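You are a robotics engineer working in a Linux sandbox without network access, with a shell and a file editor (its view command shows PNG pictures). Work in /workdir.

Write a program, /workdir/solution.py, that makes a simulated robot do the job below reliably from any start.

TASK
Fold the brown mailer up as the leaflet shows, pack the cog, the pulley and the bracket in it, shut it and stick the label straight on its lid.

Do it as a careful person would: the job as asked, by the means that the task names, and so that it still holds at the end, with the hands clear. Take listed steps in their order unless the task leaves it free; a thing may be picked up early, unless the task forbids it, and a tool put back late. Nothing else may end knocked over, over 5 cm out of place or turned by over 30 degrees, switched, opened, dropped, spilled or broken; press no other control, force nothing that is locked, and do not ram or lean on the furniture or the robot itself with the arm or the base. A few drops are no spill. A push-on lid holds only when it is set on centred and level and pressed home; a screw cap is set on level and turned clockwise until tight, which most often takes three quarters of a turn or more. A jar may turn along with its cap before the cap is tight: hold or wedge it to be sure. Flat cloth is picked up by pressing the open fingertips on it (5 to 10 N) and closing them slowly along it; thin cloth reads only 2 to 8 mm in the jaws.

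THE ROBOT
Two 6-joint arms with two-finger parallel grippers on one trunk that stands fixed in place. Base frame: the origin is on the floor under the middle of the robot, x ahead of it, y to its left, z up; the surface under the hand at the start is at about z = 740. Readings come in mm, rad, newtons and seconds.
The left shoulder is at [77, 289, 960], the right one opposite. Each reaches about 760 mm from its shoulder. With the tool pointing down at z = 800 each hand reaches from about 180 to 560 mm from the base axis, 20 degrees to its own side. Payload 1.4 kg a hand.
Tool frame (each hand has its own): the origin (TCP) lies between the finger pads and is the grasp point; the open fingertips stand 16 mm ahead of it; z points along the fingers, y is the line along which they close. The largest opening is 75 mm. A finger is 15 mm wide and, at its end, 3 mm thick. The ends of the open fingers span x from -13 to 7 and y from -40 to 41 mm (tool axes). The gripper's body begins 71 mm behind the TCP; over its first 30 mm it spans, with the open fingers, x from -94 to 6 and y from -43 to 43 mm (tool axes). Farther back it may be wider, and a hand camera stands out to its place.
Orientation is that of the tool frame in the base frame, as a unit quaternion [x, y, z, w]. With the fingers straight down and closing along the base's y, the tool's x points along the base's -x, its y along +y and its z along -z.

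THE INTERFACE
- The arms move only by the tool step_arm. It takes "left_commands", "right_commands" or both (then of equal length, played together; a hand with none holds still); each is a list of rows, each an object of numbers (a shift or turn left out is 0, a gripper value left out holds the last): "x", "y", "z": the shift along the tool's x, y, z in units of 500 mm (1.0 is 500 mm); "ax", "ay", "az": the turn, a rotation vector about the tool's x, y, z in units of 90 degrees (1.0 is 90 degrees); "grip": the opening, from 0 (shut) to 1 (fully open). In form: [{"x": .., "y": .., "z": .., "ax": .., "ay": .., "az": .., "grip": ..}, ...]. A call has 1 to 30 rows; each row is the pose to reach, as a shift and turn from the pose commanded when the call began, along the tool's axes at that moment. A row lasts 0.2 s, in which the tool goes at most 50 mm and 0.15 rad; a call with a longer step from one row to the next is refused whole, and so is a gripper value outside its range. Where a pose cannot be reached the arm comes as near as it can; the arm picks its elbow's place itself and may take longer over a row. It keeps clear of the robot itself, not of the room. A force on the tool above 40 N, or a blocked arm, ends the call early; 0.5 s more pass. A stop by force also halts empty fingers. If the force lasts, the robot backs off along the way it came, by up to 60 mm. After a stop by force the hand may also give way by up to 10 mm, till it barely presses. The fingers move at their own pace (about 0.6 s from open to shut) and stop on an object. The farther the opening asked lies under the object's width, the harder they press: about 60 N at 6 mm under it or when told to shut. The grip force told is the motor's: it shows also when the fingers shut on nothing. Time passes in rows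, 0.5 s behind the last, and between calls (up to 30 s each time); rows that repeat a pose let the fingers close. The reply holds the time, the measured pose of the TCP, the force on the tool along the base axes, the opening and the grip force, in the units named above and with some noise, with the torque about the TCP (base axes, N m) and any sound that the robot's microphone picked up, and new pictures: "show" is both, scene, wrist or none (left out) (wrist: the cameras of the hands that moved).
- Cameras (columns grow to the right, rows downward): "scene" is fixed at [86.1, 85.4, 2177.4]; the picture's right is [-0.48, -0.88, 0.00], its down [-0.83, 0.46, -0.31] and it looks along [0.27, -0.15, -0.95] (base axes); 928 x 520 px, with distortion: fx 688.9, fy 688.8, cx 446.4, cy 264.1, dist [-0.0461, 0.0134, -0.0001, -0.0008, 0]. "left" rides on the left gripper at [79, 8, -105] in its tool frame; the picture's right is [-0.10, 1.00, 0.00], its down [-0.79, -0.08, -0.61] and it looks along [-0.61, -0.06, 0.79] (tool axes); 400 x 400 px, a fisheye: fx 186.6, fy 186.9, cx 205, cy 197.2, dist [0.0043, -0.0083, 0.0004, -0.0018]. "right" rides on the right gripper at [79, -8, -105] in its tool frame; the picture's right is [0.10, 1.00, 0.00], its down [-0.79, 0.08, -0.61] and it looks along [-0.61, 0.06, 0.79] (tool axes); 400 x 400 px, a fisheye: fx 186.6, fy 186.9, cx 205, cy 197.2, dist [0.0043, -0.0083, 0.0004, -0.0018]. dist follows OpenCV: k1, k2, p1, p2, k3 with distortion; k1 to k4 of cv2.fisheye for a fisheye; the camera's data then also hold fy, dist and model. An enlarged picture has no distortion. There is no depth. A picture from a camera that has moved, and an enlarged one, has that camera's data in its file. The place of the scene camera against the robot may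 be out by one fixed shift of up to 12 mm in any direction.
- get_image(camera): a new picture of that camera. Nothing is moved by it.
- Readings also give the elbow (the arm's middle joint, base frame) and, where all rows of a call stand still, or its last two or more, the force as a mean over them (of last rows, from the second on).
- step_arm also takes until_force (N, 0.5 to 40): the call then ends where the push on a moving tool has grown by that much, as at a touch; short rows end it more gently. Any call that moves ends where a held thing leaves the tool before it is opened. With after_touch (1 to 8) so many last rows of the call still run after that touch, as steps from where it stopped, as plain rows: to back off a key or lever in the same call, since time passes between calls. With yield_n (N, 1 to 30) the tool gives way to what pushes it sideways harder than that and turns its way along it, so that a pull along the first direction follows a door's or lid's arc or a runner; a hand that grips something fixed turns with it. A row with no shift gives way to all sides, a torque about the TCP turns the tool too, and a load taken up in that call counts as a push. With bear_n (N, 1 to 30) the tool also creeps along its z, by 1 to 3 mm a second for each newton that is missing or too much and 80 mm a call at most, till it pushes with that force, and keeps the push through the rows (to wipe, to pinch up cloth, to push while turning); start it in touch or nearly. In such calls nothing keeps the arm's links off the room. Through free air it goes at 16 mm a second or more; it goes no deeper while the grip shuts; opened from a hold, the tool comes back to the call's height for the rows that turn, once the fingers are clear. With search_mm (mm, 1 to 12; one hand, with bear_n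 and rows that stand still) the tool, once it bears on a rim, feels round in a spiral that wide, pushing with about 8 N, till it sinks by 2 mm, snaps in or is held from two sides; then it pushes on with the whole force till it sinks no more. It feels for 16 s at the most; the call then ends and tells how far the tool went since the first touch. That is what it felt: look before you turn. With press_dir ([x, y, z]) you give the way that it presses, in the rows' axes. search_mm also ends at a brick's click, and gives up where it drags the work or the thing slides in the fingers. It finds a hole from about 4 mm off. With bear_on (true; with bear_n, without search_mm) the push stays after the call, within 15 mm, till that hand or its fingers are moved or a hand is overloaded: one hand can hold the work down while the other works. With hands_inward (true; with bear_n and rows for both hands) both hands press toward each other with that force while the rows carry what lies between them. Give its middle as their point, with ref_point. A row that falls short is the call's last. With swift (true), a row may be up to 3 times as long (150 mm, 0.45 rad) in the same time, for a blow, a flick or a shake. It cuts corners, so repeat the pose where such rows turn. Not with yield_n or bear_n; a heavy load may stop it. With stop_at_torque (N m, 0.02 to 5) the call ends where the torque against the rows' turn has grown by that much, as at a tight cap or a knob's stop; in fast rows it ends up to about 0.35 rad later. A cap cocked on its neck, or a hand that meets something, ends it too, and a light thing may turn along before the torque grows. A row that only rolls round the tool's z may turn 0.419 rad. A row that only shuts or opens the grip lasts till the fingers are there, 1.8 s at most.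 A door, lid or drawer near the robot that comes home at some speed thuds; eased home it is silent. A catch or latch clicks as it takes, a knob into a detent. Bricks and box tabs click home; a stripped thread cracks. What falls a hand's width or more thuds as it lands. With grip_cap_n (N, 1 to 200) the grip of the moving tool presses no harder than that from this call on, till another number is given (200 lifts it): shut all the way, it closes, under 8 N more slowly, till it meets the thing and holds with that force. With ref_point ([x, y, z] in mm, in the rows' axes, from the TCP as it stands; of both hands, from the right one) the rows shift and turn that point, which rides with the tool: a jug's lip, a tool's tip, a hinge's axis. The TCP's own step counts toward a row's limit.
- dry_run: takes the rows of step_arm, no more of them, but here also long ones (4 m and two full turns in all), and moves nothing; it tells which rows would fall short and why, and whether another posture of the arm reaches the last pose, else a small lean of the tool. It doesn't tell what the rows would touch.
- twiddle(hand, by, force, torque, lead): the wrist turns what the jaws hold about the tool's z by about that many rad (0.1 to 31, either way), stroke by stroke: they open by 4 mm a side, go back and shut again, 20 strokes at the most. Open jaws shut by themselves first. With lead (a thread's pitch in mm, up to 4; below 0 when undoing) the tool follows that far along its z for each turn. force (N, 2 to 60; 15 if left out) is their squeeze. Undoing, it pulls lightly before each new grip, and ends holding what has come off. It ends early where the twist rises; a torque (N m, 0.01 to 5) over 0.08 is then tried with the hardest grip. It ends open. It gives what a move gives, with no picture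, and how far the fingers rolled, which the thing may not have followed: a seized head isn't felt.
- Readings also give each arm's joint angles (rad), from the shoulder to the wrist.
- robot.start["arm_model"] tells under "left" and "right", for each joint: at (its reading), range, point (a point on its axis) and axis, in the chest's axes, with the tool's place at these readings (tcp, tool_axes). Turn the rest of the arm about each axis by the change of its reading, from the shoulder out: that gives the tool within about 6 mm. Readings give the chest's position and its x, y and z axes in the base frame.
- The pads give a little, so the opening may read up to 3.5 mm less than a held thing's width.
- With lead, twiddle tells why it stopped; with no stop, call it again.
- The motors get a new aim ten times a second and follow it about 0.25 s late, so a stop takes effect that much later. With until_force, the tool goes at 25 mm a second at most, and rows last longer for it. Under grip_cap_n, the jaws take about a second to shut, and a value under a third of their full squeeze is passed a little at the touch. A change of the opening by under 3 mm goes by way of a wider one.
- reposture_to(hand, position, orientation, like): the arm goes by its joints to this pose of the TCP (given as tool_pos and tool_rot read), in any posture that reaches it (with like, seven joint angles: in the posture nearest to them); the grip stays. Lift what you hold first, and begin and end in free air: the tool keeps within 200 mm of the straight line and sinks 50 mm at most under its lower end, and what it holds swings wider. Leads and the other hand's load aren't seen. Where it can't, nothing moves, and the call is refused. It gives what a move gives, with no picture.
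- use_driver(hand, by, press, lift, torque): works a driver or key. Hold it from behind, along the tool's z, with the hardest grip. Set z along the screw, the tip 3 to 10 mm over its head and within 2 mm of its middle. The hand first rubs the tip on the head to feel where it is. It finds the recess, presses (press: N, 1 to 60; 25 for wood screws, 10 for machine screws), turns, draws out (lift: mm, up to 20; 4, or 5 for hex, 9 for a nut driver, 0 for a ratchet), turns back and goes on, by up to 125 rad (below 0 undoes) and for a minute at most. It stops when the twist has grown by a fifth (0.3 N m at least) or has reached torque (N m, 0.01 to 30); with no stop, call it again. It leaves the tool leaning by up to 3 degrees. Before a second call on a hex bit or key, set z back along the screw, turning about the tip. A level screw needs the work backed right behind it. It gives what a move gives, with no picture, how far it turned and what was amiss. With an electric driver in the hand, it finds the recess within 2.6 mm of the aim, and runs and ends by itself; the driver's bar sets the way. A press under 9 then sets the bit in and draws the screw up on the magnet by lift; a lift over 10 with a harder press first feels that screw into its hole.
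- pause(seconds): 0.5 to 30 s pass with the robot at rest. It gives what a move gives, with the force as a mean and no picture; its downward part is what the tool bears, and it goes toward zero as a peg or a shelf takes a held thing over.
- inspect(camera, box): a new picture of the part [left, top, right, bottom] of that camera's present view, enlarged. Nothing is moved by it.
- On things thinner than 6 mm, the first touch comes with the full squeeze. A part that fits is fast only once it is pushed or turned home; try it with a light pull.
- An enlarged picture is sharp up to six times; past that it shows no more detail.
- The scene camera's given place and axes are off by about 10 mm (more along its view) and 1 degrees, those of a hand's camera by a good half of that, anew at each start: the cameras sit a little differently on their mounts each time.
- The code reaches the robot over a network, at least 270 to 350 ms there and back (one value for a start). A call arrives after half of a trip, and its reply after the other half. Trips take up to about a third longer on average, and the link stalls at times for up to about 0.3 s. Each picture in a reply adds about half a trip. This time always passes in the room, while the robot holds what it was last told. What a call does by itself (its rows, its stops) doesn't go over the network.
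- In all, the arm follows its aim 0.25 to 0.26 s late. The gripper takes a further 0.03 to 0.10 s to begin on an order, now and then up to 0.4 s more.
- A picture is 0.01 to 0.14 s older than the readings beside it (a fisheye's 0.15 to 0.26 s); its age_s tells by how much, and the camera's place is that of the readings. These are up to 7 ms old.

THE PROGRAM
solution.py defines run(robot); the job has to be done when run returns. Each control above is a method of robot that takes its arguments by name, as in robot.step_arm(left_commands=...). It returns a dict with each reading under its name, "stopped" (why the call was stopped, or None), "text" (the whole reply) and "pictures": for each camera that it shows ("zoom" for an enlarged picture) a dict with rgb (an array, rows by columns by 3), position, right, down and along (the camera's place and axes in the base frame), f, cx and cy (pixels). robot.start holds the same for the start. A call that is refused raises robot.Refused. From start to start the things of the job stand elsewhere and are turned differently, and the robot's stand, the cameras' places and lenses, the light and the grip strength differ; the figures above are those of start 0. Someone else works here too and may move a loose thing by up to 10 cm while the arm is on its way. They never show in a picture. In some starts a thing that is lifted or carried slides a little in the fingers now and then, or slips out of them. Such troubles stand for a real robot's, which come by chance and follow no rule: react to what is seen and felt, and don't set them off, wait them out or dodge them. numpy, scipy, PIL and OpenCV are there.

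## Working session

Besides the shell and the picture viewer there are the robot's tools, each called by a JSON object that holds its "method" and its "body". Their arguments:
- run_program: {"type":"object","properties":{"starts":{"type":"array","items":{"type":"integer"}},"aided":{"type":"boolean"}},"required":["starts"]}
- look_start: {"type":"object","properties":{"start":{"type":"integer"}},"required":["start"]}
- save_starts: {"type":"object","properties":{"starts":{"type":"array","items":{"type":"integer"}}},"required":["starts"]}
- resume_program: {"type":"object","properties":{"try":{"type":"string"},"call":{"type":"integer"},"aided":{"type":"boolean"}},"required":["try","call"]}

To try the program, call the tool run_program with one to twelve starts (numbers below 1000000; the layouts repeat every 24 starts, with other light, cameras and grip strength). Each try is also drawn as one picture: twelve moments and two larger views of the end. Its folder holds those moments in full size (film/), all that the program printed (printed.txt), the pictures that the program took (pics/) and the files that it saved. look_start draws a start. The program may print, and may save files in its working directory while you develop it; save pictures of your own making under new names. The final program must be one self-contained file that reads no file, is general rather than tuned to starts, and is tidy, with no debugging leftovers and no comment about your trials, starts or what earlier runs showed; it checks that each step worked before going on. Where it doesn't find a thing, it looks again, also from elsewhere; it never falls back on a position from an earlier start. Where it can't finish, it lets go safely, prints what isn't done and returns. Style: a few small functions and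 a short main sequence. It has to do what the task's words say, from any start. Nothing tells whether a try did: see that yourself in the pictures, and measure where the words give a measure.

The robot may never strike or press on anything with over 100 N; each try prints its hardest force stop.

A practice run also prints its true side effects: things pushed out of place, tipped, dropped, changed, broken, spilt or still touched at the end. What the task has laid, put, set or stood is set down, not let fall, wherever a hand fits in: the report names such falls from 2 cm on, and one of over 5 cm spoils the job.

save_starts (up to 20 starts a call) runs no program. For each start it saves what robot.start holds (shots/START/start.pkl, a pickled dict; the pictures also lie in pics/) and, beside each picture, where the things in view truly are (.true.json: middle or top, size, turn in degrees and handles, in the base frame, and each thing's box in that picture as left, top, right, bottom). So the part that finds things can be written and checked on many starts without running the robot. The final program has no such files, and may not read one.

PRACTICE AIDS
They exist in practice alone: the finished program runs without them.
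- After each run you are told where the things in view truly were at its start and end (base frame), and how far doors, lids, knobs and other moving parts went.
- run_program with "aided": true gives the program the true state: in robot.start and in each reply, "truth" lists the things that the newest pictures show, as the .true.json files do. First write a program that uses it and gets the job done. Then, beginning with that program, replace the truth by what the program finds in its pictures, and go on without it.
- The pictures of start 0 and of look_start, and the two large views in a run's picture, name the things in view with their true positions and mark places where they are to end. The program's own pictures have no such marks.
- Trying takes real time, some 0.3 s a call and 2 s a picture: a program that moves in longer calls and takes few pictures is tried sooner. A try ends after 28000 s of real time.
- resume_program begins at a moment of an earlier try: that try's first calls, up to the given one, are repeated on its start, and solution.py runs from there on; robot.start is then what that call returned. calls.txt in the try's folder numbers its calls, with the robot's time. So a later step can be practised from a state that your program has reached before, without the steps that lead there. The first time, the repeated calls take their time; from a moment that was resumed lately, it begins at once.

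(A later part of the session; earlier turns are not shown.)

{"method": "run_program", "body": {"starts": [52,58,59,63,65,66,67,68,69,71], "aided": true}}

```text
start 52: the program ran to its end; ended at 1060 s after 541 calls; force stops 1, the hardest at 40 N; side effects: none; picture: runs/094_start52/film.png
truly, at the start (base frame, mm): brown mailer middle [478.0, -143.0, 741.0], turned 155.0 degrees; cog middle [440.0, 164.0, 748.0], turned 141.0 degrees; brown mailer inside top [476.0, -147.0, 743.0], turned 155.0 degrees; pulley middle [592.0, 128.0, 748.0], turned -144.0 degrees; bracket middle [358.0, 361.0, 748.0], turned 47.0 degrees; label middle [571.0, -465.0, 815.0], turned -121.0 degrees; brown mailer right back ear middle [340.0, -171.0, 741.0], turned to 0.0 degrees (shut 90.0, open 0.0); brown mailer right lid wing middle [309.0, -250.0, 741.0], turned to 0.0 degrees (shut 90.0, open 0.0); brown mailer back wall middle [441.0, -220.0, 741.0], turned to -0.0 degrees (shut 90.0, open 0.0); brown mailer lid middle [405.0, -296.0, 741.0], turned to -0.0 degrees (shut 90.0, open 0.0); brown mailer right outer wall middle [363.0, -88.0, 741.0], turned to -0.0 degrees (shut 90.0, open 0.0); brown mailer right wall top middle [329.0, -72.0, 741.0], turned to -0.0 degrees (shut 90.0, open 0.0); brown mailer right inner wall middle [296.0, -57.0, 741.0], turned to -0.0 degrees (shut 90.0, open 0.0); brown mailer tuck flap middle [371.0, -369.0, 741.0], turned to -0.0 degrees (shut 90.0, open 0.0); brown mailer right front ear middle [412.0, -19.0, 741.0], turned to -0.0 degrees (shut 90.0, open 0.0); brown mailer left lid wing middle [502.0, -341.0, 741.0], turned to 0.0 degrees (shut 90.0, open 0.0)
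truly, at the end (base frame, mm): brown mailer middle [393.0, 30.0, 741.0], turned -89.0 degrees; cog middle [407.0, -25.0, 751.0], turned 148.0 degrees; brown mailer inside top [397.0, 30.0, 743.0], turned -89.0 degrees; pulley middle [411.0, 28.0, 751.0], turned -130.0 degrees; bracket middle [394.0, 82.0, 751.0], turned 102.0 degrees; label middle [392.0, 9.0, 809.0], turned -88.0 degrees
truly, parts that move: brown mailer right back ear turns from 90 (shut) to 0 (open) degrees: 0 at the start, -17 to 156.5 on the way, 89.5 at the end; brown mailer right lid wing turns from 90 (shut) to 0 (open) degrees: 0 at the start, 0 to 165.6 on the way, 93.4 at the end; brown mailer back wall turns from 90 (shut) to 0 (open) degrees: -0 at the start, -0.9 to 144.9 on the way, 91.1 at the end; brown mailer lid turns from 90 (shut) to 0 (open) degrees: -0 at the start, -3.5 to 91.6 on the way, 91.5 at the end; brown mailer right outer wall turns from 90 (shut) to 0 (open) degrees: -0 at the start, -0.1 to 90.4 on the way, 89.6 at the end; brown mailer right wall top turns from 90 (shut) to 0 (open) degrees: -0 at the start, -0.1 to 89.7 on the way, 86.5 at the end; brown mailer right inner wall turns from 90 (shut) to 0 (open) degrees: -0 at the start, -0.1 to 119.5 on the way, 92.9 at the end; brown mailer tuck flap turns from 90 (shut) to 0 (open) degrees: -0 at the start, -0 to 123 on the way, 88.1 at the end

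start 58: the program ran to its end; ended at 297 s after 213 calls; force stops 0; side effects: none; picture: runs/094_start58/film.png
truly, at the start (base frame, mm): brown mailer middle [452.0, 72.0, 741.0], turned -108.0 degrees; cog middle [636.0, 286.0, 748.0], turned -150.0 degrees; brown mailer inside top [456.0, 70.0, 743.0], turned -108.0 degrees; pulley middle [670.0, 410.0, 748.0], turned -4.0 degrees; bracket middle [719.0, 119.0, 748.0], turned 103.0 degrees; label middle [550.0, -454.0, 815.0], turned -78.0 degrees; brown mailer right front ear middle [338.0, -10.0, 741.0], turned to -0.0 degrees (shut 90.0, open 0.0); brown mailer right inner wall middle [391.0, -120.0, 741.0], turned to -0.0 degrees (shut 90.0, open 0.0); brown mailer right wall top middle [402.0, -85.0, 741.0], turned to -0.0 degrees (shut 90.0, open 0.0); brown mailer right outer wall middle [413.0, -50.0, 741.0], turned to -0.0 degrees (shut 90.0, open 0.0); brown mailer front wall middle [371.0, 98.0, 741.0], turned to 0.0 degrees (shut 90.0, open 0.0); brown mailer right back ear middle [498.0, -61.0, 741.0], turned to 0.0 degrees (shut 90.0, open 0.0); brown mailer back wall middle [533.0, 46.0, 741.0], turned to -0.0 degrees (shut 90.0, open 0.0); brown mailer left front ear middle [406.0, 205.0, 741.0], turned to -0.0 degrees (shut 90.0, open 0.0); brown mailer right lid wing middle [580.0, -81.0, 741.0], turned to 0.0 degrees (shut 90.0, open 0.0); brown mailer left outer wall middle [491.0, 193.0, 741.0], turned to -0.0 degrees (shut 90.0, open 0.0)
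truly, at the end (base frame, mm): brown mailer middle [454.0, 72.0, 742.0], turned -108.0 degrees; cog middle [577.0, 385.0, 748.0], turned -141.0 degrees; brown mailer inside top [458.0, 71.0, 743.0], turned -108.0 degrees; pulley middle [670.0, 410.0, 748.0], turned -4.0 degrees; bracket middle [751.0, 95.0, 748.0], turned 103.0 degrees; label middle [550.0, -454.0, 815.0], turned -78.0 degrees
truly, parts that move: brown mailer right front ear turns from 90 (shut) to 0 (open) degrees: -0 at the start, -0 to -0 on the way, -0 at the end; brown mailer right inner wall turns from 90 (shut) to 0 (open) degrees: -0 at the start, -0 to -0 on the way, -0 at the end; brown mailer right wall top turns from 90 (shut) to 0 (open) degrees: -0 at the start, -0 to -0 on the way, -0 at the end; brown mailer right outer wall turns from 90 (shut) to 0 (open) degrees: -0 at the start, -0 to -0 on the way, -0 at the end; brown mailer front wall turns from 90 (shut) to 0 (open) degrees: 0 at the start, 0 to 0 on the way, 0 at the end; brown mailer right back ear turns from 90 (shut) to 0 (open) degrees: 0 at the start, 0 to 0 on the way, 0 at the end; brown mailer back wall turns from 90 (shut) to 0 (open) degrees: -0 at the start, -0 to -0 on the way, -0 at the end; brown mailer left front ear turns from 90 (shut) to 0 (open) degrees: -0 at the start, -0 to -0 on the way, -0 at the end

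start 59: the program ran to its end; ended at 1114 s after 564 calls; force stops 0; side effects: none; picture: runs/094_start59/film.png
truly, at the start (base frame, mm): brown mailer middle [553.0, -33.0, 741.0], turned 73.0 degrees; cog middle [350.0, 332.0, 748.0], turned -129.0 degrees; brown mailer inside top [550.0, -32.0, 743.0], turned 73.0 degrees; pulley middle [489.0, 204.0, 748.0], turned 28.0 degrees; bracket middle [615.0, 300.0, 748.0], turned 31.0 degrees; label middle [568.0, -432.0, 815.0], turned -66.0 degrees; brown mailer left lid wing middle [361.0, -86.0, 741.0], turned to 0.0 degrees (shut 90.0, open 0.0); brown mailer left back ear middle [440.0, -117.0, 741.0], turned to 0.0 degrees (shut 90.0, open 0.0); brown mailer lid middle [391.0, 16.0, 741.0], turned to -0.0 degrees (shut 90.0, open 0.0); brown mailer tuck flap middle [315.0, 39.0, 741.0], turned to -0.0 degrees (shut 90.0, open 0.0); brown mailer back wall middle [471.0, -8.0, 741.0], turned to -0.0 degrees (shut 90.0, open 0.0); brown mailer left wall top middle [505.0, -191.0, 741.0], turned to -0.0 degrees (shut 90.0, open 0.0); brown mailer left inner wall middle [495.0, -226.0, 741.0], turned to -0.0 degrees (shut 90.0, open 0.0); brown mailer left outer wall middle [516.0, -155.0, 741.0], turned to -0.0 degrees (shut 90.0, open 0.0); brown mailer right lid wing middle [423.0, 118.0, 741.0], turned to 0.0 degrees (shut 90.0, open 0.0); brown mailer left front ear middle [601.0, -166.0, 741.0], turned to -0.0 degrees (shut 90.0, open 0.0)
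truly, at the end (base frame, mm): brown mailer middle [412.0, 26.0, 741.0], turned -89.0 degrees; cog middle [416.0, -25.0, 751.0], turned -124.0 degrees; brown mailer inside top [416.0, 26.0, 743.0], turned -89.0 degrees; pulley middle [430.0, 23.0, 751.0], turned 35.0 degrees; bracket middle [439.0, 76.0, 751.0], turned -97.0 degrees; label middle [417.0, 5.0, 809.0], turned -92.0 degrees
truly, parts that move: brown mailer left lid wing turns from 90 (shut) to 0 (open) degrees: 0 at the start, -1.5 to 166 on the way, 89.1 at the end; brown mailer left back ear turns from 90 (shut) to 0 (open) degrees: 0 at the start, -6 to 152.3 on the way, 89.5 at the end; brown mailer lid turns from 90 (shut) to 0 (open) degrees: -0 at the start, -2.6 to 91.6 on the way, 91.5 at the end; brown mailer tuck flap turns from 90 (shut) to 0 (open) degrees: -0 at the start, -0.5 to 122.2 on the way, 88.1 at the end; brown mailer back wall turns from 90 (shut) to 0 (open) degrees: -0 at the start, -0.3 to 144.9 on the way, 91.1 at the end; brown mailer left wall top turns from 90 (shut) to 0 (open) degrees: -0 at the start, -0 to 94.9 on the way, 90.2 at the end; brown mailer left inner wall turns from 90 (shut) to 0 (open) degrees: -0 at the start, -0.1 to 120.7 on the way, 89.2 at the end; brown mailer left outer wall turns from 90 (shut) to 0 (open) degrees: -0 at the start, -1.3 to 90.4 on the way, 89.6 at the end

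start 63: the program ran to its end; ended at 1104 s after 557 calls; force stops 0; side effects: none; picture: runs/094_start63/film.png
truly, at the start (base frame, mm): brown mailer middle [440.0, 84.0, 741.0], turned 75.0 degrees; cog middle [484.0, 491.0, 748.0], turned 59.0 degrees; brown mailer inside top [437.0, 85.0, 743.0], turned 75.0 degrees; pulley middle [593.0, 281.0, 748.0], turned 159.0 degrees; bracket middle [434.0, 369.0, 748.0], turned -175.0 degrees; label middle [543.0, -345.0, 815.0], turned -90.0 degrees; brown mailer right lid wing middle [306.0, 232.0, 741.0], turned to 0.0 degrees (shut 90.0, open 0.0); brown mailer right back ear middle [389.0, 215.0, 741.0], turned to 0.0 degrees (shut 90.0, open 0.0); brown mailer left back ear middle [329.0, -2.0, 741.0], turned to 0.0 degrees (shut 90.0, open 0.0); brown mailer left lid wing middle [249.0, 26.0, 741.0], turned to 0.0 degrees (shut 90.0, open 0.0); brown mailer left wall top middle [397.0, -75.0, 741.0], turned to -0.0 degrees (shut 90.0, open 0.0); brown mailer lid middle [277.0, 129.0, 741.0], turned to -0.0 degrees (shut 90.0, open 0.0); brown mailer right wall top middle [484.0, 243.0, 741.0], turned to -0.0 degrees (shut 90.0, open 0.0); brown mailer left inner wall middle [387.0, -110.0, 741.0], turned to -0.0 degrees (shut 90.0, open 0.0); brown mailer right inner wall middle [494.0, 278.0, 741.0], turned to -0.0 degrees (shut 90.0, open 0.0); brown mailer left outer wall middle [406.0, -39.0, 741.0], turned to -0.0 degrees (shut 90.0, open 0.0)
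truly, at the end (base frame, mm): brown mailer middle [425.0, 62.0, 741.0], turned -91.0 degrees; cog middle [430.0, 8.0, 751.0], turned 14.0 degrees; brown mailer inside top [429.0, 62.0, 743.0], turned -91.0 degrees; pulley middle [445.0, 58.0, 751.0], turned 147.0 degrees; bracket middle [425.0, 115.0, 751.0], turned 98.0 degrees; label middle [427.0, 40.0, 809.0], turned -91.0 degrees
truly, parts that move: brown mailer right lid wing turns from 90 (shut) to 0 (open) degrees: 0 at the start, -1.9 to 165.7 on the way, 89.1 at the end; brown mailer right back ear turns from 90 (shut) to 0 (open) degrees: 0 at the start, -17.5 to 144.3 on the way, 89.5 at the end; brown mailer left back ear turns from 90 (shut) to 0 (open) degrees: 0 at the start, -6.7 to 150.2 on the way, 89.5 at the end; brown mailer left lid wing turns from 90 (shut) to 0 (open) degrees: 0 at the start, -4.8 to 165.9 on the way, 89.1 at the end; brown mailer left wall top turns from 90 (shut) to 0 (open) degrees: -0 at the start, -0 to 94.7 on the way, 90.1 at the end; brown mailer lid turns from 90 (shut) to 0 (open) degrees: -0 at the start, -0.9 to 91.7 on the way, 91.5 at the end; brown mailer right wall top turns from 90 (shut) to 0 (open) degrees: -0 at the start, -0 to 90.1 on the way, 86.9 at the end; brown mailer left inner wall turns from 90 (shut) to 0 (open) degrees: -0 at the start, -0.1 to 118.6 on the way, 89.3 at the end

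start 65: the program ran to its end; ended at 1108 s after 560 calls; force stops 0; side effects: none; picture: runs/094_start65/film.png
truly, at the start (base frame, mm): brown mailer middle [487.0, -11.0, 741.0], turned 135.0 degrees; cog middle [646.0, 313.0, 748.0], turned 61.0 degrees; brown mailer inside top [484.0, -14.0, 743.0], turned 135.0 degrees; pulley middle [651.0, 72.0, 748.0], turned -144.0 degrees; bracket middle [528.0, 234.0, 748.0], turned 118.0 degrees; label middle [559.0, -288.0, 815.0], turned -113.0 degrees; brown mailer right lid wing middle [292.0, -55.0, 741.0], turned to 0.0 degrees (shut 90.0, open 0.0); brown mailer lid middle [367.0, -131.0, 741.0], turned to -0.0 degrees (shut 90.0, open 0.0); brown mailer right back ear middle [348.0, 9.0, 741.0], turned to 0.0 degrees (shut 90.0, open 0.0); brown mailer tuck flap middle [310.0, -188.0, 741.0], turned to -0.0 degrees (shut 90.0, open 0.0); brown mailer back wall middle [426.0, -72.0, 741.0], turned to -0.0 degrees (shut 90.0, open 0.0); brown mailer right outer wall middle [397.0, 79.0, 741.0], turned to -0.0 degrees (shut 90.0, open 0.0); brown mailer right wall top middle [370.0, 105.0, 741.0], turned to -0.0 degrees (shut 90.0, open 0.0); brown mailer right inner wall middle [345.0, 131.0, 741.0], turned to -0.0 degrees (shut 90.0, open 0.0); brown mailer left lid wing middle [443.0, -207.0, 741.0], turned to 0.0 degrees (shut 90.0, open 0.0); brown mailer left back ear middle [507.0, -151.0, 741.0], turned to 0.0 degrees (shut 90.0, open 0.0)
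truly, at the end (base frame, mm): brown mailer middle [403.0, 100.0, 741.0], turned -88.0 degrees; cog middle [411.0, 42.0, 751.0], turned 40.0 degrees; brown mailer inside top [407.0, 100.0, 743.0], turned -88.0 degrees; pulley middle [418.0, 97.0, 751.0], turned -123.0 degrees; bracket middle [401.0, 152.0, 751.0], turned 101.0 degrees; label middle [404.0, 78.0, 809.0], turned -88.0 degrees
truly, parts that move: brown mailer right lid wing turns from 90 (shut) to 0 (open) degrees: 0 at the start, -1.5 to 165.4 on the way, 89.1 at the end; brown mailer lid turns from 90 (shut) to 0 (open) degrees: -0 at the start, -2.3 to 91.6 on the way, 91.5 at the end; brown mailer right back ear turns from 90 (shut) to 0 (open) degrees: 0 at the start, -17.1 to 144.5 on the way, 89.5 at the end; brown mailer tuck flap turns from 90 (shut) to 0 (open) degrees: -0 at the start, -0.1 to 121 on the way, 88.1 at the end; brown mailer back wall turns from 90 (shut) to 0 (open) degrees: -0 at the start, -0.3 to 144.8 on the way, 91.1 at the end; brown mailer right outer wall turns from 90 (shut) to 0 (open) degrees: -0 at the start, -0.1 to 90.4 on the way, 89.6 at the end; brown mailer right wall top turns from 90 (shut) to 0 (open) degrees: -0 at the start, -0.1 to 89.9 on the way, 86.1 at the end; brown mailer right inner wall turns from 90 (shut) to 0 (open) degrees: -0 at the start, -0 to 118.9 on the way, 93.2 at the end

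start 66: the program ran to its end; ended at 981 s after 508 calls; force stops 0; side effects: none; picture: runs/094_start66/film.png
truly, at the start (base frame, mm): brown mailer middle [351.0, -30.0, 741.0], turned -117.0 degrees; cog middle [558.0, 113.0, 748.0], turned 124.0 degrees; brown mailer inside top [355.0, -31.0, 743.0], turned -117.0 degrees; pulley middle [380.0, 403.0, 748.0], turned -40.0 degrees; bracket middle [302.0, 190.0, 748.0], turned 40.0 degrees; label middle [412.0, -425.0, 815.0], turned -112.0 degrees; brown mailer left front ear middle [327.0, 109.0, 741.0], turned to -0.0 degrees (shut 90.0, open 0.0); brown mailer right outer wall middle [294.0, -143.0, 741.0], turned to -0.0 degrees (shut 90.0, open 0.0); brown mailer right wall top middle [277.0, -177.0, 741.0], turned to -0.0 degrees (shut 90.0, open 0.0); brown mailer right back ear middle [376.0, -168.0, 741.0], turned to 0.0 degrees (shut 90.0, open 0.0); brown mailer right front ear middle [226.0, -92.0, 741.0], turned to -0.0 degrees (shut 90.0, open 0.0); brown mailer right inner wall middle [261.0, -209.0, 741.0], turned to -0.0 degrees (shut 90.0, open 0.0); brown mailer left outer wall middle [409.0, 84.0, 741.0], turned to -0.0 degrees (shut 90.0, open 0.0); brown mailer left wall top middle [426.0, 118.0, 741.0], turned to -0.0 degrees (shut 90.0, open 0.0); brown mailer front wall middle [275.0, 9.0, 741.0], turned to 0.0 degrees (shut 90.0, open 0.0); brown mailer back wall middle [428.0, -68.0, 741.0], turned to -0.0 degrees (shut 90.0, open 0.0)
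truly, at the end (base frame, mm): brown mailer middle [408.0, 28.0, 741.0], turned -88.0 degrees; cog middle [421.0, -28.0, 751.0], turned 127.0 degrees; brown mailer inside top [412.0, 28.0, 743.0], turned -88.0 degrees; pulley middle [424.0, 27.0, 751.0], turned -59.0 degrees; bracket middle [403.0, 81.0, 751.0], turned 103.0 degrees; label middle [440.0, -417.0, 815.0], turned -69.0 degrees; label feeder middle [452.0, -442.0, 777.0], turned -112.0 degrees; brown mailer right wall top middle [411.0, -63.0, 810.0], turned to 87.5 degrees (shut 90.0, open 0.0); brown mailer right outer wall middle [411.0, -66.0, 776.0], turned to 89.6 degrees (shut 90.0, open 0.0); brown mailer right back ear middle [439.0, -62.0, 774.0], turned to 89.5 degrees (shut 90.0, open 0.0); brown mailer right inner wall middle [410.0, -59.0, 777.0], turned to 91.9 degrees (shut 90.0, open 0.0); brown mailer right front ear middle [381.0, -63.0, 775.0], turned to 89.4 degrees (shut 90.0, open 0.0); brown mailer right lid wing middle [412.0, -55.0, 782.0], turned to 89.1 degrees (shut 90.0, open 0.0); brown mailer lid middle [409.0, 28.0, 807.0], turned to 91.5 degrees (shut 90.0, open 0.0)
truly, parts that move: brown mailer left front ear turns from 90 (shut) to 0 (open) degrees: -0 at the start, -30.1 to 172 on the way, 89.4 at the end; brown mailer right outer wall turns from 90 (shut) to 0 (open) degrees: -0 at the start, -0.1 to 90 on the way, 89.6 at the end; brown mailer right wall top turns from 90 (shut) to 0 (open) degrees: -0 at the start, -0 to 91 on the way, 87.5 at the end; brown mailer right back ear turns from 90 (shut) to 0 (open) degrees: 0 at the start, -18.7 to 147.9 on the way, 89.5 at the end; brown mailer right front ear turns from 90 (shut) to 0 (open) degrees: -0 at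 the start, -30.1 to 172 on the way, 89.4 at the end; brown mailer right inner wall turns from 90 (shut) to 0 (open) degrees: -0 at the start, -0 to 121.6 on the way, 91.9 at the end; brown mailer left outer wall turns from 90 (shut) to 0 (open) degrees: -0 at the start, -0.7 to 90.2 on the way, 89.6 at the end; brown mailer left wall top turns from 90 (shut) to 0 (open) degrees: -0 at the start, -0 to 94.9 on the way, 90.2 at the end

start 67: the program ran to its end; ended at 1137 s after 564 calls; force stops 0; side effects: none; picture: runs/094_start67/film.png
truly, at the start (base frame, mm): brown mailer middle [437.0, 35.0, 741.0], turned 114.0 degrees; cog middle [518.0, 377.0, 748.0], turned 43.0 degrees; brown mailer inside top [434.0, 33.0, 743.0], turned 114.0 degrees; pulley middle [558.0, 257.0, 748.0], turned 147.0 degrees; bracket middle [497.0, 275.0, 748.0], turned 88.0 degrees; label middle [416.0, -362.0, 815.0], turned -84.0 degrees; label feeder middle [459.0, -358.0, 777.0], turned -84.0 degrees; brown mailer left lid wing middle [325.0, -130.0, 741.0], turned to 0.0 degrees (shut 90.0, open 0.0); brown mailer left back ear middle [405.0, -102.0, 741.0], turned to 0.0 degrees (shut 90.0, open 0.0); brown mailer right inner wall middle [357.0, 220.0, 741.0], turned to -0.0 degrees (shut 90.0, open 0.0); brown mailer left inner wall middle [518.0, -150.0, 741.0], turned to -0.0 degrees (shut 90.0, open 0.0); brown mailer tuck flap middle [208.0, -65.0, 741.0], turned to -0.0 degrees (shut 90.0, open 0.0); brown mailer left wall top middle [503.0, -116.0, 741.0], turned to -0.0 degrees (shut 90.0, open 0.0); brown mailer right wall top middle [372.0, 186.0, 741.0], turned to -0.0 degrees (shut 90.0, open 0.0); brown mailer lid middle [282.0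, -33.0, 741.0], turned to -0.0 degrees (shut 90.0, open 0.0); brown mailer left outer wall middle [488.0, -82.0, 741.0], turned to -0.0 degrees (shut 90.0, open 0.0)
truly, at the end (base frame, mm): brown mailer middle [407.0, 53.0, 741.0], turned -92.0 degrees; cog middle [413.0, -1.0, 751.0], turned 13.0 degrees; brown mailer inside top [411.0, 53.0, 743.0], turned -92.0 degrees; pulley middle [418.0, 51.0, 751.0], turned 137.0 degrees; bracket middle [402.0, 105.0, 751.0], turned 99.0 degrees; label middle [410.0, 31.0, 809.0], turned -91.0 degrees; label feeder middle [459.0, -358.0, 777.0], turned -83.0 degrees
truly, parts that move: brown mailer left lid wing turns from 90 (shut) to 0 (open) degrees: 0 at the start, -1.5 to 165.8 on the way, 89.1 at the end; brown mailer left back ear turns from 90 (shut) to 0 (open) degrees: 0 at the start, -7.4 to 152.3 on the way, 89.5 at the end; brown mailer right inner wall turns from 90 (shut) to 0 (open) degrees: -0 at the start, -0 to 109.6 on the way, 91.7 at the end; brown mailer left inner wall turns from 90 (shut) to 0 (open) degrees: -0 at the start, -0.5 to 116.8 on the way, 89.2 at the end; brown mailer tuck flap turns from 90 (shut) to 0 (open) degrees: -0 at the start, -0 to 121.6 on the way, 88 at the end; brown mailer left wall top turns from 90 (shut) to 0 (open) degrees: -0 at the start, -0 to 94.6 on the way, 90.2 at the end; brown mailer right wall top turns from 90 (shut) to 0 (open) degrees: -0 at the start, -0 to 90.9 on the way, 87.6 at the end; brown mailer lid turns from 90 (shut) to 0 (open) degrees: -0 at the start, -3.6 to 91.7 on the way, 91.5 at the end

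start 68: the program ran to its end; ended at 1084 s after 552 calls; force stops 0; side effects: none; picture: runs/094_start68/film.png
truly, at the start (base frame, mm): brown mailer middle [525.0, 20.0, 742.0], turned 123.0 degrees; cog middle [507.0, 291.0, 748.0], turned 149.0 degrees; brown mailer inside top [522.0, 17.0, 743.0], turned 123.0 degrees; pulley middle [298.0, 190.0, 748.0], turned -169.0 degrees; bracket middle [283.0, 410.0, 748.0], turned 4.0 degrees; label middle [344.0, -419.0, 815.0], turned -116.0 degrees; brown mailer right inner wall middle [417.0, 189.0, 742.0], turned to 0.0 degrees (shut 90.0, open 0.0); brown mailer right wall top middle [437.0, 159.0, 741.0], turned to 0.0 degrees (shut 90.0, open 0.0); brown mailer tuck flap middle [315.0, -115.0, 742.0], turned to -0.0 degrees (shut 90.0, open 0.0); brown mailer right outer wall middle [457.0, 127.0, 741.0], turned to -0.0 degrees (shut 90.0, open 0.0); brown mailer right lid wing middle [325.0, 19.0, 742.0], turned to 0.1 degrees (shut 90.0, open 0.0); brown mailer lid middle [382.0, -72.0, 742.0], turned to 0.0 degrees (shut 90.0, open 0.0); brown mailer right back ear middle [394.0, 69.0, 742.0], turned to -0.0 degrees (shut 90.0, open 0.0); brown mailer right front ear middle [536.0, 160.0, 742.0], turned to -0.0 degrees (shut 90.0, open 0.0); brown mailer back wall middle [453.0, -26.0, 741.0], turned to 0.0 degrees (shut 90.0, open 0.0); brown mailer left lid wing middle [440.0, -161.0, 742.0], turned to 0.0 degrees (shut 90.0, open 0.0)
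truly, at the end (base frame, mm): brown mailer middle [406.0, 27.0, 741.0], turned -90.0 degrees; cog middle [416.0, -29.0, 751.0], turned 135.0 degrees; brown mailer inside top [410.0, 27.0, 743.0], turned -90.0 degrees; pulley middle [423.0, 23.0, 751.0], turned -133.0 degrees; label middle [408.0, 6.0, 809.0], turned -90.0 degrees; label feeder middle [383.0, -438.0, 777.0], turned -116.0 degrees
truly, parts that move: brown mailer right inner wall turns from 90 (shut) to 0 (open) degrees: 0 at the start, -0.1 to 117.4 on the way, 91.8 at the end; brown mailer right wall top turns from 90 (shut) to 0 (open) degrees: 0 at the start, 0 to 90.2 on the way, 87.6 at the end; brown mailer tuck flap turns from 90 (shut) to 0 (open) degrees: -0 at the start, -0 to 122.4 on the way, 88.1 at the end; brown mailer right outer wall turns from 90 (shut) to 0 (open) degrees: -0 at the start, -0.1 to 90.3 on the way, 89.6 at the end; brown mailer right lid wing turns from 90 (shut) to 0 (open) degrees: 0.1 at the start, -0.4 to 166.4 on the way, 89.1 at the end; brown mailer lid turns from 90 (shut) to 0 (open) degrees: 0 at the start, -2.8 to 91.8 on the way, 91.5 at the end; brown mailer right back ear turns from 90 (shut) to 0 (open) degrees: -0 at the start, -16.9 to 152.2 on the way, 89.5 at the end; brown mailer right front ear turns from 90 (shut) to 0 (open) degrees: -0 at the start, -35.4 to 172 on the way, 89.6 at the end

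start 69: the program ran to its end; ended at 1037 s after 516 calls; force stops 0; side effects: none; picture: runs/094_start69/film.png
truly, at the start (base frame, mm): brown mailer middle [497.0, -53.0, 741.0], turned 11.0 degrees; cog middle [587.0, 398.0, 748.0], turned -176.0 degrees; brown mailer inside top [496.0, -49.0, 743.0], turned 11.0 degrees; pulley middle [577.0, 224.0, 748.0], turned 125.0 degrees; bracket middle [421.0, 369.0, 748.0], turned -121.0 degrees; label middle [545.0, -365.0, 815.0], turned -92.0 degrees; brown mailer left inner wall middle [299.0, -90.0, 741.0], turned to -0.0 degrees (shut 90.0, open 0.0); brown mailer left wall top middle [335.0, -84.0, 741.0], turned to -0.0 degrees (shut 90.0, open 0.0); brown mailer left outer wall middle [372.0, -77.0, 741.0], turned to -0.0 degrees (shut 90.0, open 0.0); brown mailer left front ear middle [402.0, -157.0, 741.0], turned to -0.0 degrees (shut 90.0, open 0.0); brown mailer left back ear middle [371.0, 9.0, 741.0], turned to 0.0 degrees (shut 90.0, open 0.0); brown mailer tuck flap middle [451.0, 192.0, 741.0], turned to -0.0 degrees (shut 90.0, open 0.0); brown mailer left lid wing middle [361.0, 93.0, 741.0], turned to 0.0 degrees (shut 90.0, open 0.0); brown mailer lid middle [466.0, 113.0, 741.0], turned to -0.0 degrees (shut 90.0, open 0.0); brown mailer front wall middle [513.0, -137.0, 741.0], turned to 0.0 degrees (shut 90.0, open 0.0); brown mailer back wall middle [481.0, 31.0, 741.0], turned to -0.0 degrees (shut 90.0, open 0.0)
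truly, at the end (base frame, mm): brown mailer middle [404.0, 40.0, 741.0], turned -89.0 degrees; cog middle [415.0, -15.0, 751.0], turned -175.0 degrees; brown mailer inside top [408.0, 40.0, 743.0], turned -89.0 degrees; pulley middle [422.0, 36.0, 751.0], turned 135.0 degrees; bracket middle [433.0, 88.0, 751.0], turned -99.0 degrees; label middle [404.0, 19.0, 809.0], turned -88.0 degrees
truly, parts that move: brown mailer left inner wall turns from 90 (shut) to 0 (open) degrees: -0 at the start, -0 to 117.5 on the way, 89 at the end; brown mailer left wall top turns from 90 (shut) to 0 (open) degrees: -0 at the start, -0.1 to 94.9 on the way, 90.4 at the end; brown mailer left outer wall turns from 90 (shut) to 0 (open) degrees: -0 at the start, -1 to 90.2 on the way, 89.6 at the end; brown mailer left front ear turns from 90 (shut) to 0 (open) degrees: -0 at the start, -32.3 to 172 on the way, 89.5 at the end; brown mailer left back ear turns from 90 (shut) to 0 (open) degrees: 0 at the start, -6.8 to 152.3 on the way, 89.5 at the end; brown mailer tuck flap turns from 90 (shut) to 0 (open) degrees: -0 at the start, -0 to 121.5 on the way, 88 at the end; brown mailer left lid wing turns from 90 (shut) to 0 (open) degrees: 0 at the start, -1.5 to 166.2 on the way, 89.1 at the end; brown mailer lid turns from 90 (shut) to 0 (open) degrees: -0 at the start, -2.5 to 91.5 on the way, 91.5 at the end

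start 71: the program ran to its end; ended at 1118 s after 567 calls; force stops 1, the hardest at 54 N; side effects: none; picture: runs/094_start71/film.png
truly, at the start (base frame, mm): brown mailer middle [361.0, -120.0, 741.0], turned -79.0 degrees; cog middle [357.0, 314.0, 748.0], turned -80.0 degrees; brown mailer inside top [365.0, -120.0, 743.0], turned -79.0 degrees; pulley middle [433.0, 158.0, 748.0], turned 104.0 degrees; bracket middle [540.0, 93.0, 748.0], turned -122.0 degrees; label middle [369.0, -443.0, 815.0], turned -100.0 degrees; brown mailer front wall middle [277.0, -136.0, 741.0], turned to 0.0 degrees (shut 90.0, open 0.0); brown mailer right front ear middle [299.0, -247.0, 741.0], turned to -0.0 degrees (shut 90.0, open 0.0); brown mailer left front ear middle [257.0, -26.0, 741.0], turned to -0.0 degrees (shut 90.0, open 0.0); brown mailer right outer wall middle [385.0, -246.0, 741.0], turned to -0.0 degrees (shut 90.0, open 0.0); brown mailer left outer wall middle [337.0, 5.0, 741.0], turned to -0.0 degrees (shut 90.0, open 0.0); brown mailer back wall middle [445.0, -104.0, 741.0], turned to -0.0 degrees (shut 90.0, open 0.0); brown mailer right wall top middle [392.0, -282.0, 741.0], turned to -0.0 degrees (shut 90.0, open 0.0); brown mailer left wall top middle [330.0, 41.0, 741.0], turned to -0.0 degrees (shut 90.0, open 0.0); brown mailer right back ear middle [464.0, -215.0, 741.0], turned to 0.0 degrees (shut 90.0, open 0.0); brown mailer left back ear middle [422.0, 6.0, 741.0], turned to 0.0 degrees (shut 90.0, open 0.0)
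truly, at the end (base frame, mm): brown mailer middle [400.0, 29.0, 741.0], turned -90.0 degrees; cog middle [406.0, -24.0, 751.0], turned -93.0 degrees; brown mailer inside top [404.0, 29.0, 743.0], turned -90.0 degrees; pulley middle [415.0, 27.0, 751.0], turned 125.0 degrees; bracket middle [422.0, 84.0, 751.0], turned -81.0 degrees; label middle [402.0, 7.0, 809.0], turned -90.0 degrees; label feeder middle [412.0, -450.0, 777.0], turned -100.0 degrees
truly, parts that move: brown mailer front wall turns from 90 (shut) to 0 (open) degrees: 0 at the start, 0 to 149.4 on the way, 87.3 at the end; brown mailer right front ear turns from 90 (shut) to 0 (open) degrees: -0 at the start, -34.3 to 172 on the way, 89.6 at the end; brown mailer left front ear turns from 90 (shut) to 0 (open) degrees: -0 at the start, -34.3 to 172 on the way, 89.4 at the end; brown mailer right outer wall turns from 90 (shut) to 0 (open) degrees: -0 at the start, -0.1 to 90.3 on the way, 89.6 at the end; brown mailer left outer wall turns from 90 (shut) to 0 (open) degrees: -0 at the start, -0.8 to 90.2 on the way, 89.6 at the end; brown mailer back wall turns from 90 (shut) to 0 (open) degrees: -0 at the start, -0.3 to 145.1 on the way, 91.1 at the end; brown mailer right wall top turns from 90 (shut) to 0 (open) degrees: -0 at the start, -0 to 90.2 on the way, 86.4 at the end; brown mailer left wall top turns from 90 (shut) to 0 (open) degrees: -0 at the start, -0 to 92.1 on the way, 88.4 at the end
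```

```bash
cd /workdir; cat sm.sh lg.sh fl.sh; cut -c1-220 runs/094_start58/printed.txt | head -50; echo; tail -12 runs/094_start66/printed.txt | cut -c1-400; grep -i -h "stop" runs/094_start52/printed.txt runs/094_start71/printed.txt | cut -c1-200 | grep -v "left the tool"
```

```text
#!/bin/bash
# summary of runs from number $1: last $2 lines of each log
for d in /workdir/runs/*; do n=$(basename $d); if [ $((10#${n%%_*})) -ge $1 ]; then echo -n "--- $n: "; cut -c1-${3:-260} $d/log.txt | sed 's/ *$//' | tail -${2:-3} | tr '\n' ';' | sed 's/;#/; /g'; echo; fi; done
#!/bin/bash
# log of run $1 from call $2 to $3
awk -v a=${2:-0} -v b=${3:-9999} '{n=substr($1,2)+0; if(n>=a&&n<=b) print}' /workdir/runs/$1*/log.txt | cut -c1-300 | sed 's/ *$//' | tr '\n' ';' | sed 's/;#/; /g'; echo
#!/bin/bash
# readings of run $1, hand $2, calls $3..$4
awk -v a=$3 -v b=$4 '/^#[0-9]+ /{n=substr($1,2)+0; p=(n>=a&&n<=b)} p' /workdir/runs/$1*/full.txt | grep -E "^#|$2_tool_pos|$2_opening|$2_ft_force|^box" | tr '\n' ' ' | sed "s/$2_//g; s/ #/\n#/g; s/tool_pos: //g; s/ft_force:/F/g; s/opening:/o/g; s/step_arm //g; s/'commands': //g" | grep -v inspect | cut -c1-${5:-200}
```

```bash
cd /workdir; cat dev/label.py
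```

```text
from shut import *

# ---------------------------------------------------------------- the label
LABEL = raised(both_halves([(30, -40), (30, 40)]))
FEEDER_AREA = planar(500, -380, 0, TABLE + 75)
LABEL_SPOT = vec(21, 2, 71)     # the label's middle on the lid (box frame)
PINCH = vec(0, -29, 0)          # where the label is held (its own frame)


def spot_label(view, near, radius, yaws, least=0.8):
    """The pose of the label within the plane of a pose near it, or None."""
    chart, light = Chart(view, near, radius, 0.8), view.rgb.min(-1)
    pale = chart.of((view.chroma().sum(-1) < 0.42) & (light > 0.6 * np.percentile(chart.of(light), 97)))
    score = np.where(cv2.morphologyEx(pale, cv2.MORPH_CLOSE, np.ones((9, 9))) > 0.5, 1, -chart.of(0.3 + 0.7 * (view.rgb[..., 0] > 75)))
    pose = chart.match(score, [LABEL], near, yaws)[0]
    pose, mean = chart.match(score, [LABEL], pose, np.arange(-3, 3.1, 0.5))
    spot_label.mean = mean  #D
    return pose if mean > least else None


def feeder_places(view):
    """The two places that are most like a dark block with the table's wood all round it."""
    chart, warmth, light = Chart(view, FEEDER_AREA, 380, 4), view.chroma().sum(-1), view.rgb[..., 0]
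    dark, wood = chart.of((light < 100) & (warmth < 0.3)), chart.of((light > 70) & (warmth > 0.3))
    inner, outer = (cv2.blur(image, (size, size), borderType=cv2.BORDER_CONSTANT) for image, size in ((0.5 * dark - wood, 27), (wood, 61)))
    score = inner + 1.5 * outer
    for _ in range(2):
        best = chart.points.reshape(-1, 3)[score.argmax()]
        score[np.linalg.norm(chart.points - best, axis=-1) < 130] = 0
        yield frame(p=best)


def find_label(rig):
    """Find the label that juts out from the top of its feeder, from above or else with the right hand's camera."""
    for feeder in feeder_places(rig.scene_view()):
        near = apply(feeder, raised(circle(145)))
        label = spot_label(rig.scene_view(near), feeder, 145, range(0, 180, 4))
        if label is None and feeder[0, 3] > 300:
            rig.jump(rig.right, posture((min(480, feeder[0, 3] - 50), max(-480, feeder[1, 3]), TABLE + 190), 180, 10))
            label = spot_label(rig.hand_view(rig.right, near), feeder, 145, range(0, 180, 4))
            park(rig, rig.right)
        if label is not None:
            break
    require(label is not None, 'the label is not on its feeder')
    label = label if (inverse(label) @ feeder)[1, 3] > 0 else label @ planar(0, 0, 180)
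    note('found', 'label', label, spot_label.mean)  #D
    return label


def offered(dip, height=0.0):
    """The label with its far edge over its place on the lid, and its near end raised by dip (box frame)."""
    return shift(*LABEL_SPOT + (0, 40, 1 + height)) @ frame(turn(EX, -dip)) @ shift(0, -40, 0)


def take_label(box, hand, label):
    """Pinch the label's free end and peel it off. Gives the fingertips' pose in the label's frame, or None."""
    def rating(dip, slant, roll):
        grasp = pointing(PINCH, 90 + slant, 0, roll)
        taking, laying = label @ about(PINCH, EX, -dip) @ grasp, box.pose @ offered(30) @ grasp
        return min(ease(hand, T, []) for T in (taking, taking @ shift(0, 0, -40), laying)) - dip / 100 - abs(slant - 15) / 200
    dip, slant, roll = max(((dip, slant, roll) for dip in (35, 45, 55) for slant in range(-30, 46, 15) for roll in (90, -90)),
                           key=lambda way: rating(*way))
    note('label way', dip, slant, roll, rating(dip, slant, roll))  #D
    rig, grasp = box.rig, pointing(PINCH, 90 + slant, 0, roll)
    pose = label @ about(PINCH, EX, -dip) @ grasp
    rig.move(hand, Step(grip=44))
    rig.jump(hand, shift(0, 0, 60) @ pose @ shift(0, 0, -45))
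    rig.move(hand, pose @ shift(0, 0, -45))
    seen = spot_label(rig.hand_view(hand), label, 90, range(-12, 13, 4))
    note('close look', None if seen is None else ((inverse(label) @ seen)[:2, 3], yaw_of(inverse(label) @ seen)), spot_label.mean)  #D
    if seen is not None and distance(seen, label) > 12:
        rise(rig, hand)
        return None
    rig.move(hand, pose, *SHUT, speed=60)
    rig.move(hand, *(shift(*label[:3, :3] @ (0, 0.25 * z, z)) @ pose for z in (45, 100)), speed=50)
    return about(PINCH, EX, 4) @ grasp


def lay_label(box, hand, helper, grasp):
    """Set the label's far edge on the lid, hold it there with the other hand, and draw the fingers out from its near end."""
    def held(dip, height=0.0, bend=0.0):
        return offered(dip, height) @ about(PINCH, EX, -bend) @ grasp
    box.move(hand, shift(150, 20, 0) @ held(38, 50), held(34, 20))
    box.rig.settle(hand)
    expected = hand.pose @ inverse(grasp)
    seen = spot_label(box.rig.scene_view(apply(expected, raised(circle(90)))), expected, 90, range(-30, 31, 4), 0.55)
    note('in hand', None if seen is None else ((inverse(expected) @ seen)[:2, 3], yaw_of(inverse(expected) @ seen)), spot_label.mean)  #D
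    if seen is None:
        return False
    grasp = inverse(seen) @ hand.goal
    box.look()
    box.move(helper, Step(grip=0))
    box.rig.jump(helper, box.pose @ for_hand(helper, shift(140, 0, 90) @ fingertip(0, 26)))
    box.move_both({hand: [held(34, 12)], helper: [shift(10, 0, 35) @ fingertip(0, 26)]})
    box.move(hand, held(33), held(18, 0, 15), speed=40)
    box.press(helper, fingertip(0, 26), 0, 4)
    box.move(hand, held(13, 0, 20), Step(grip=10), Step(), *(shift(*p) @ held(13, 0, 20) for p in ((5, -12, 3), (20, -40, 8))), speed=35)
    box.move(hand, shift(130, -10, 70) @ held(13, 0, 35), shift(210, -10, 90) @ held(13, 0, 35))
    box.release(helper, 14)
    return True


def fingertip(x, y):
    """The left hand's pose (given as for the right) that presses on this point of the stuck label."""
    return posture((LABEL_SPOT + (x, y, 0)) * (-1, 1, 1), 0, 30, 0, (6, 0, 0))


def dab_label(box, hand):
    """Press the label on, row by row from its far end."""
    spots = [(x, y) for y, side in zip((33, 16, 0, -16, -33), (1, -1, 1, -1, 1)) for x in (-21 * side, 0, 21 * side)]
    for x, y in spots:
        pose, above = fingertip(x, y), shift(0, 0, 14 - 0.12 * y) @ fingertip(x, y)
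        box.move(hand, above, pose, Step(push=-4 * EZ), Step(), Step(push=FREE), above, speed=70)


def check_label(box, hand):
    """See that the label lies straight in its place, from above or else with the hand's camera."""
    place = box.pose @ shift(*LABEL_SPOT)
    near = apply(place, raised(circle(90)))
    for look in (lambda: box.rig.scene_view(near), lambda: box.rig.hand_view(hand, near)):
        label = spot_label(look(), place, 90, range(-30, 31, 4), 0.7)
        note('on lid', None if label is None else ((inverse(place) @ label)[:2, 3], yaw_of(inverse(place) @ label)), spot_label.mean)  #D
        if label is not None and is_near(label, place):
            return
    raise Failed('the label does not lie straight on the lid')


def stick_label(box):
    rig = box.rig
    for _ in attempts('the label does not come off its feeder'):
        box.look()
        grasp = take_label(box, rig.right, find_label(rig))
        laid = grasp is not None and lay_label(box, rig.right, rig.left, grasp)
        park(rig, rig.right)
        if laid:
            break
    box.look()
    dab_label(box, rig.left)
    box.move(rig.left, posture((60, -20, 130), 0, 25), Step(posture((170, -40, 150), -20, 10), OPEN))
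    box.look()
    check_label(box, rig.left)
    park(rig, rig.left)
```

```bash
cd /workdir; ./lg.sh 094_start58; echo; ./lg.sh 094_start66 470; for s in 52 71; do grep -i -B2 -A1 "force\b\| N\b" runs/094_start$s/log.txt | cut -c1-200; done
```

```text
#46 calibrated (6 6) 0.74 3.9; 46 G (1.8 -6.9 -0.7); 51 found pulley (-0.4 -3.4) 0.96; 53 found label (-4.2 2 -0.3) 0.98; 53 table 336 604 (435 25) (410 25); 53 == survey; 57 found pulley (-0.4 -3.4) 0.96; 62 close look cog ((-2 4) 0) 0.86; 63 grasped 41 43; 64 aside cog (640 276) (580 375) 8.21; 73 found pulley (-0.4 -3.4) 0.96; 78 close look bracket ((4 1) -4) 0.83; 79 grasped 0 6; 86 found pulley (-0.4 -3.4) 0.96; 91 close look bracket ((5 -1) 4) 0.8; 92 grasped 0 6; 98 found bracket (-1.4 -1.1 -4.3) 0.9; 99 found pulley (-0.4 -3.4) 0.96; 104 close look bracket ((3 3) -4) 0.82; 105 grasped 0 6; 111 found bracket (-1.4 -1.1 -4.3) 0.89; 112 found pulley (-0.4 -3.4) 0.96; 117 close look bracket ((4 2) -4) 0.82; 118 grasped 0 6; 124 found bracket (-1.4 -1.1 -4.3) 0.89; 125 found pulley (-0.4 -3.4) 0.96; 130 close look bracket ((5 2) -4) 0.82; 131 grasped 0 6; 138 found pulley (-0.4 -3.4) 0.96; 143 close look bracket ((2 2) -12) 0.83; 144 grasped 0 6; 151 found pulley (-0.4 -3.4) 0.96; 156 close look bracket ((3 2) -4) 0.83; 157 grasped 0 6; 164 found pulley (-0.4 -3.4) 0.96; 169 close look bracket ((3 1) -4) 0.84; 170 grasped 0 6; 177 found pulley (-0.4 -3.4) 0.96; 182 close look bracket ((3 1) 0) 0.85; 183 grasped 0 6; 190 found pulley (-0.4 -3.4) 0.96; 195 close look bracket ((3 1) 0) 0.84; 196 grasped 0 6; 203 found pulley (-0.4 -3.4) 0.96; 209 close look bracket ((2 -0) 0) 0.85; 210 grasped 0 6; 213 FAIL main:33 lay_out parts:158 make_ready arm.Failed: the parts cannot be brought out of the way;

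#478 shut_lid* X=408 back=91 front=88 lid=92 tuck=88 yaw=-88; 482 == shut_lid; 483 stick_label; 485 found label (-4.6 2.1 -0.2) 0.99; 485 label way 55 15 -90 0.45; 490 close look ((2.4 3.2) -1) 0.98; 495 in hand None -0.07; 495 refused it found no way there; nothing moved; 498 stick_label; 500 found label (-4.5 1.8 -179) 0.98; 500 label way 55 45 90 0.13; 505 close look ((-4.8 0) -0) 0.96; 507 FAIL label:133 stick_label label:83 lay_label fold:126 move arm:186 move arm:191 move_both arm:141 plan arm:21 require arm.Failed: the right arm cannot reach [ 413. -143.  904.];
#495 label way 35 15 -90 0.65
#501 close look ((0.8 2.4) 1.5) 1
#502 STOP row 9 (right hand): the force on the tool passed its limit at 40 N
#510 in hand ((3.2 1.6) -0.5) 0.9
#509 label way 55 0 -90 0.37
#514 close look ((4.8 1.6) 0.5) 0.96
#515 STOP row 8 (right hand): the force on the tool passed its limit at 54 N
#522 in hand None 0
```

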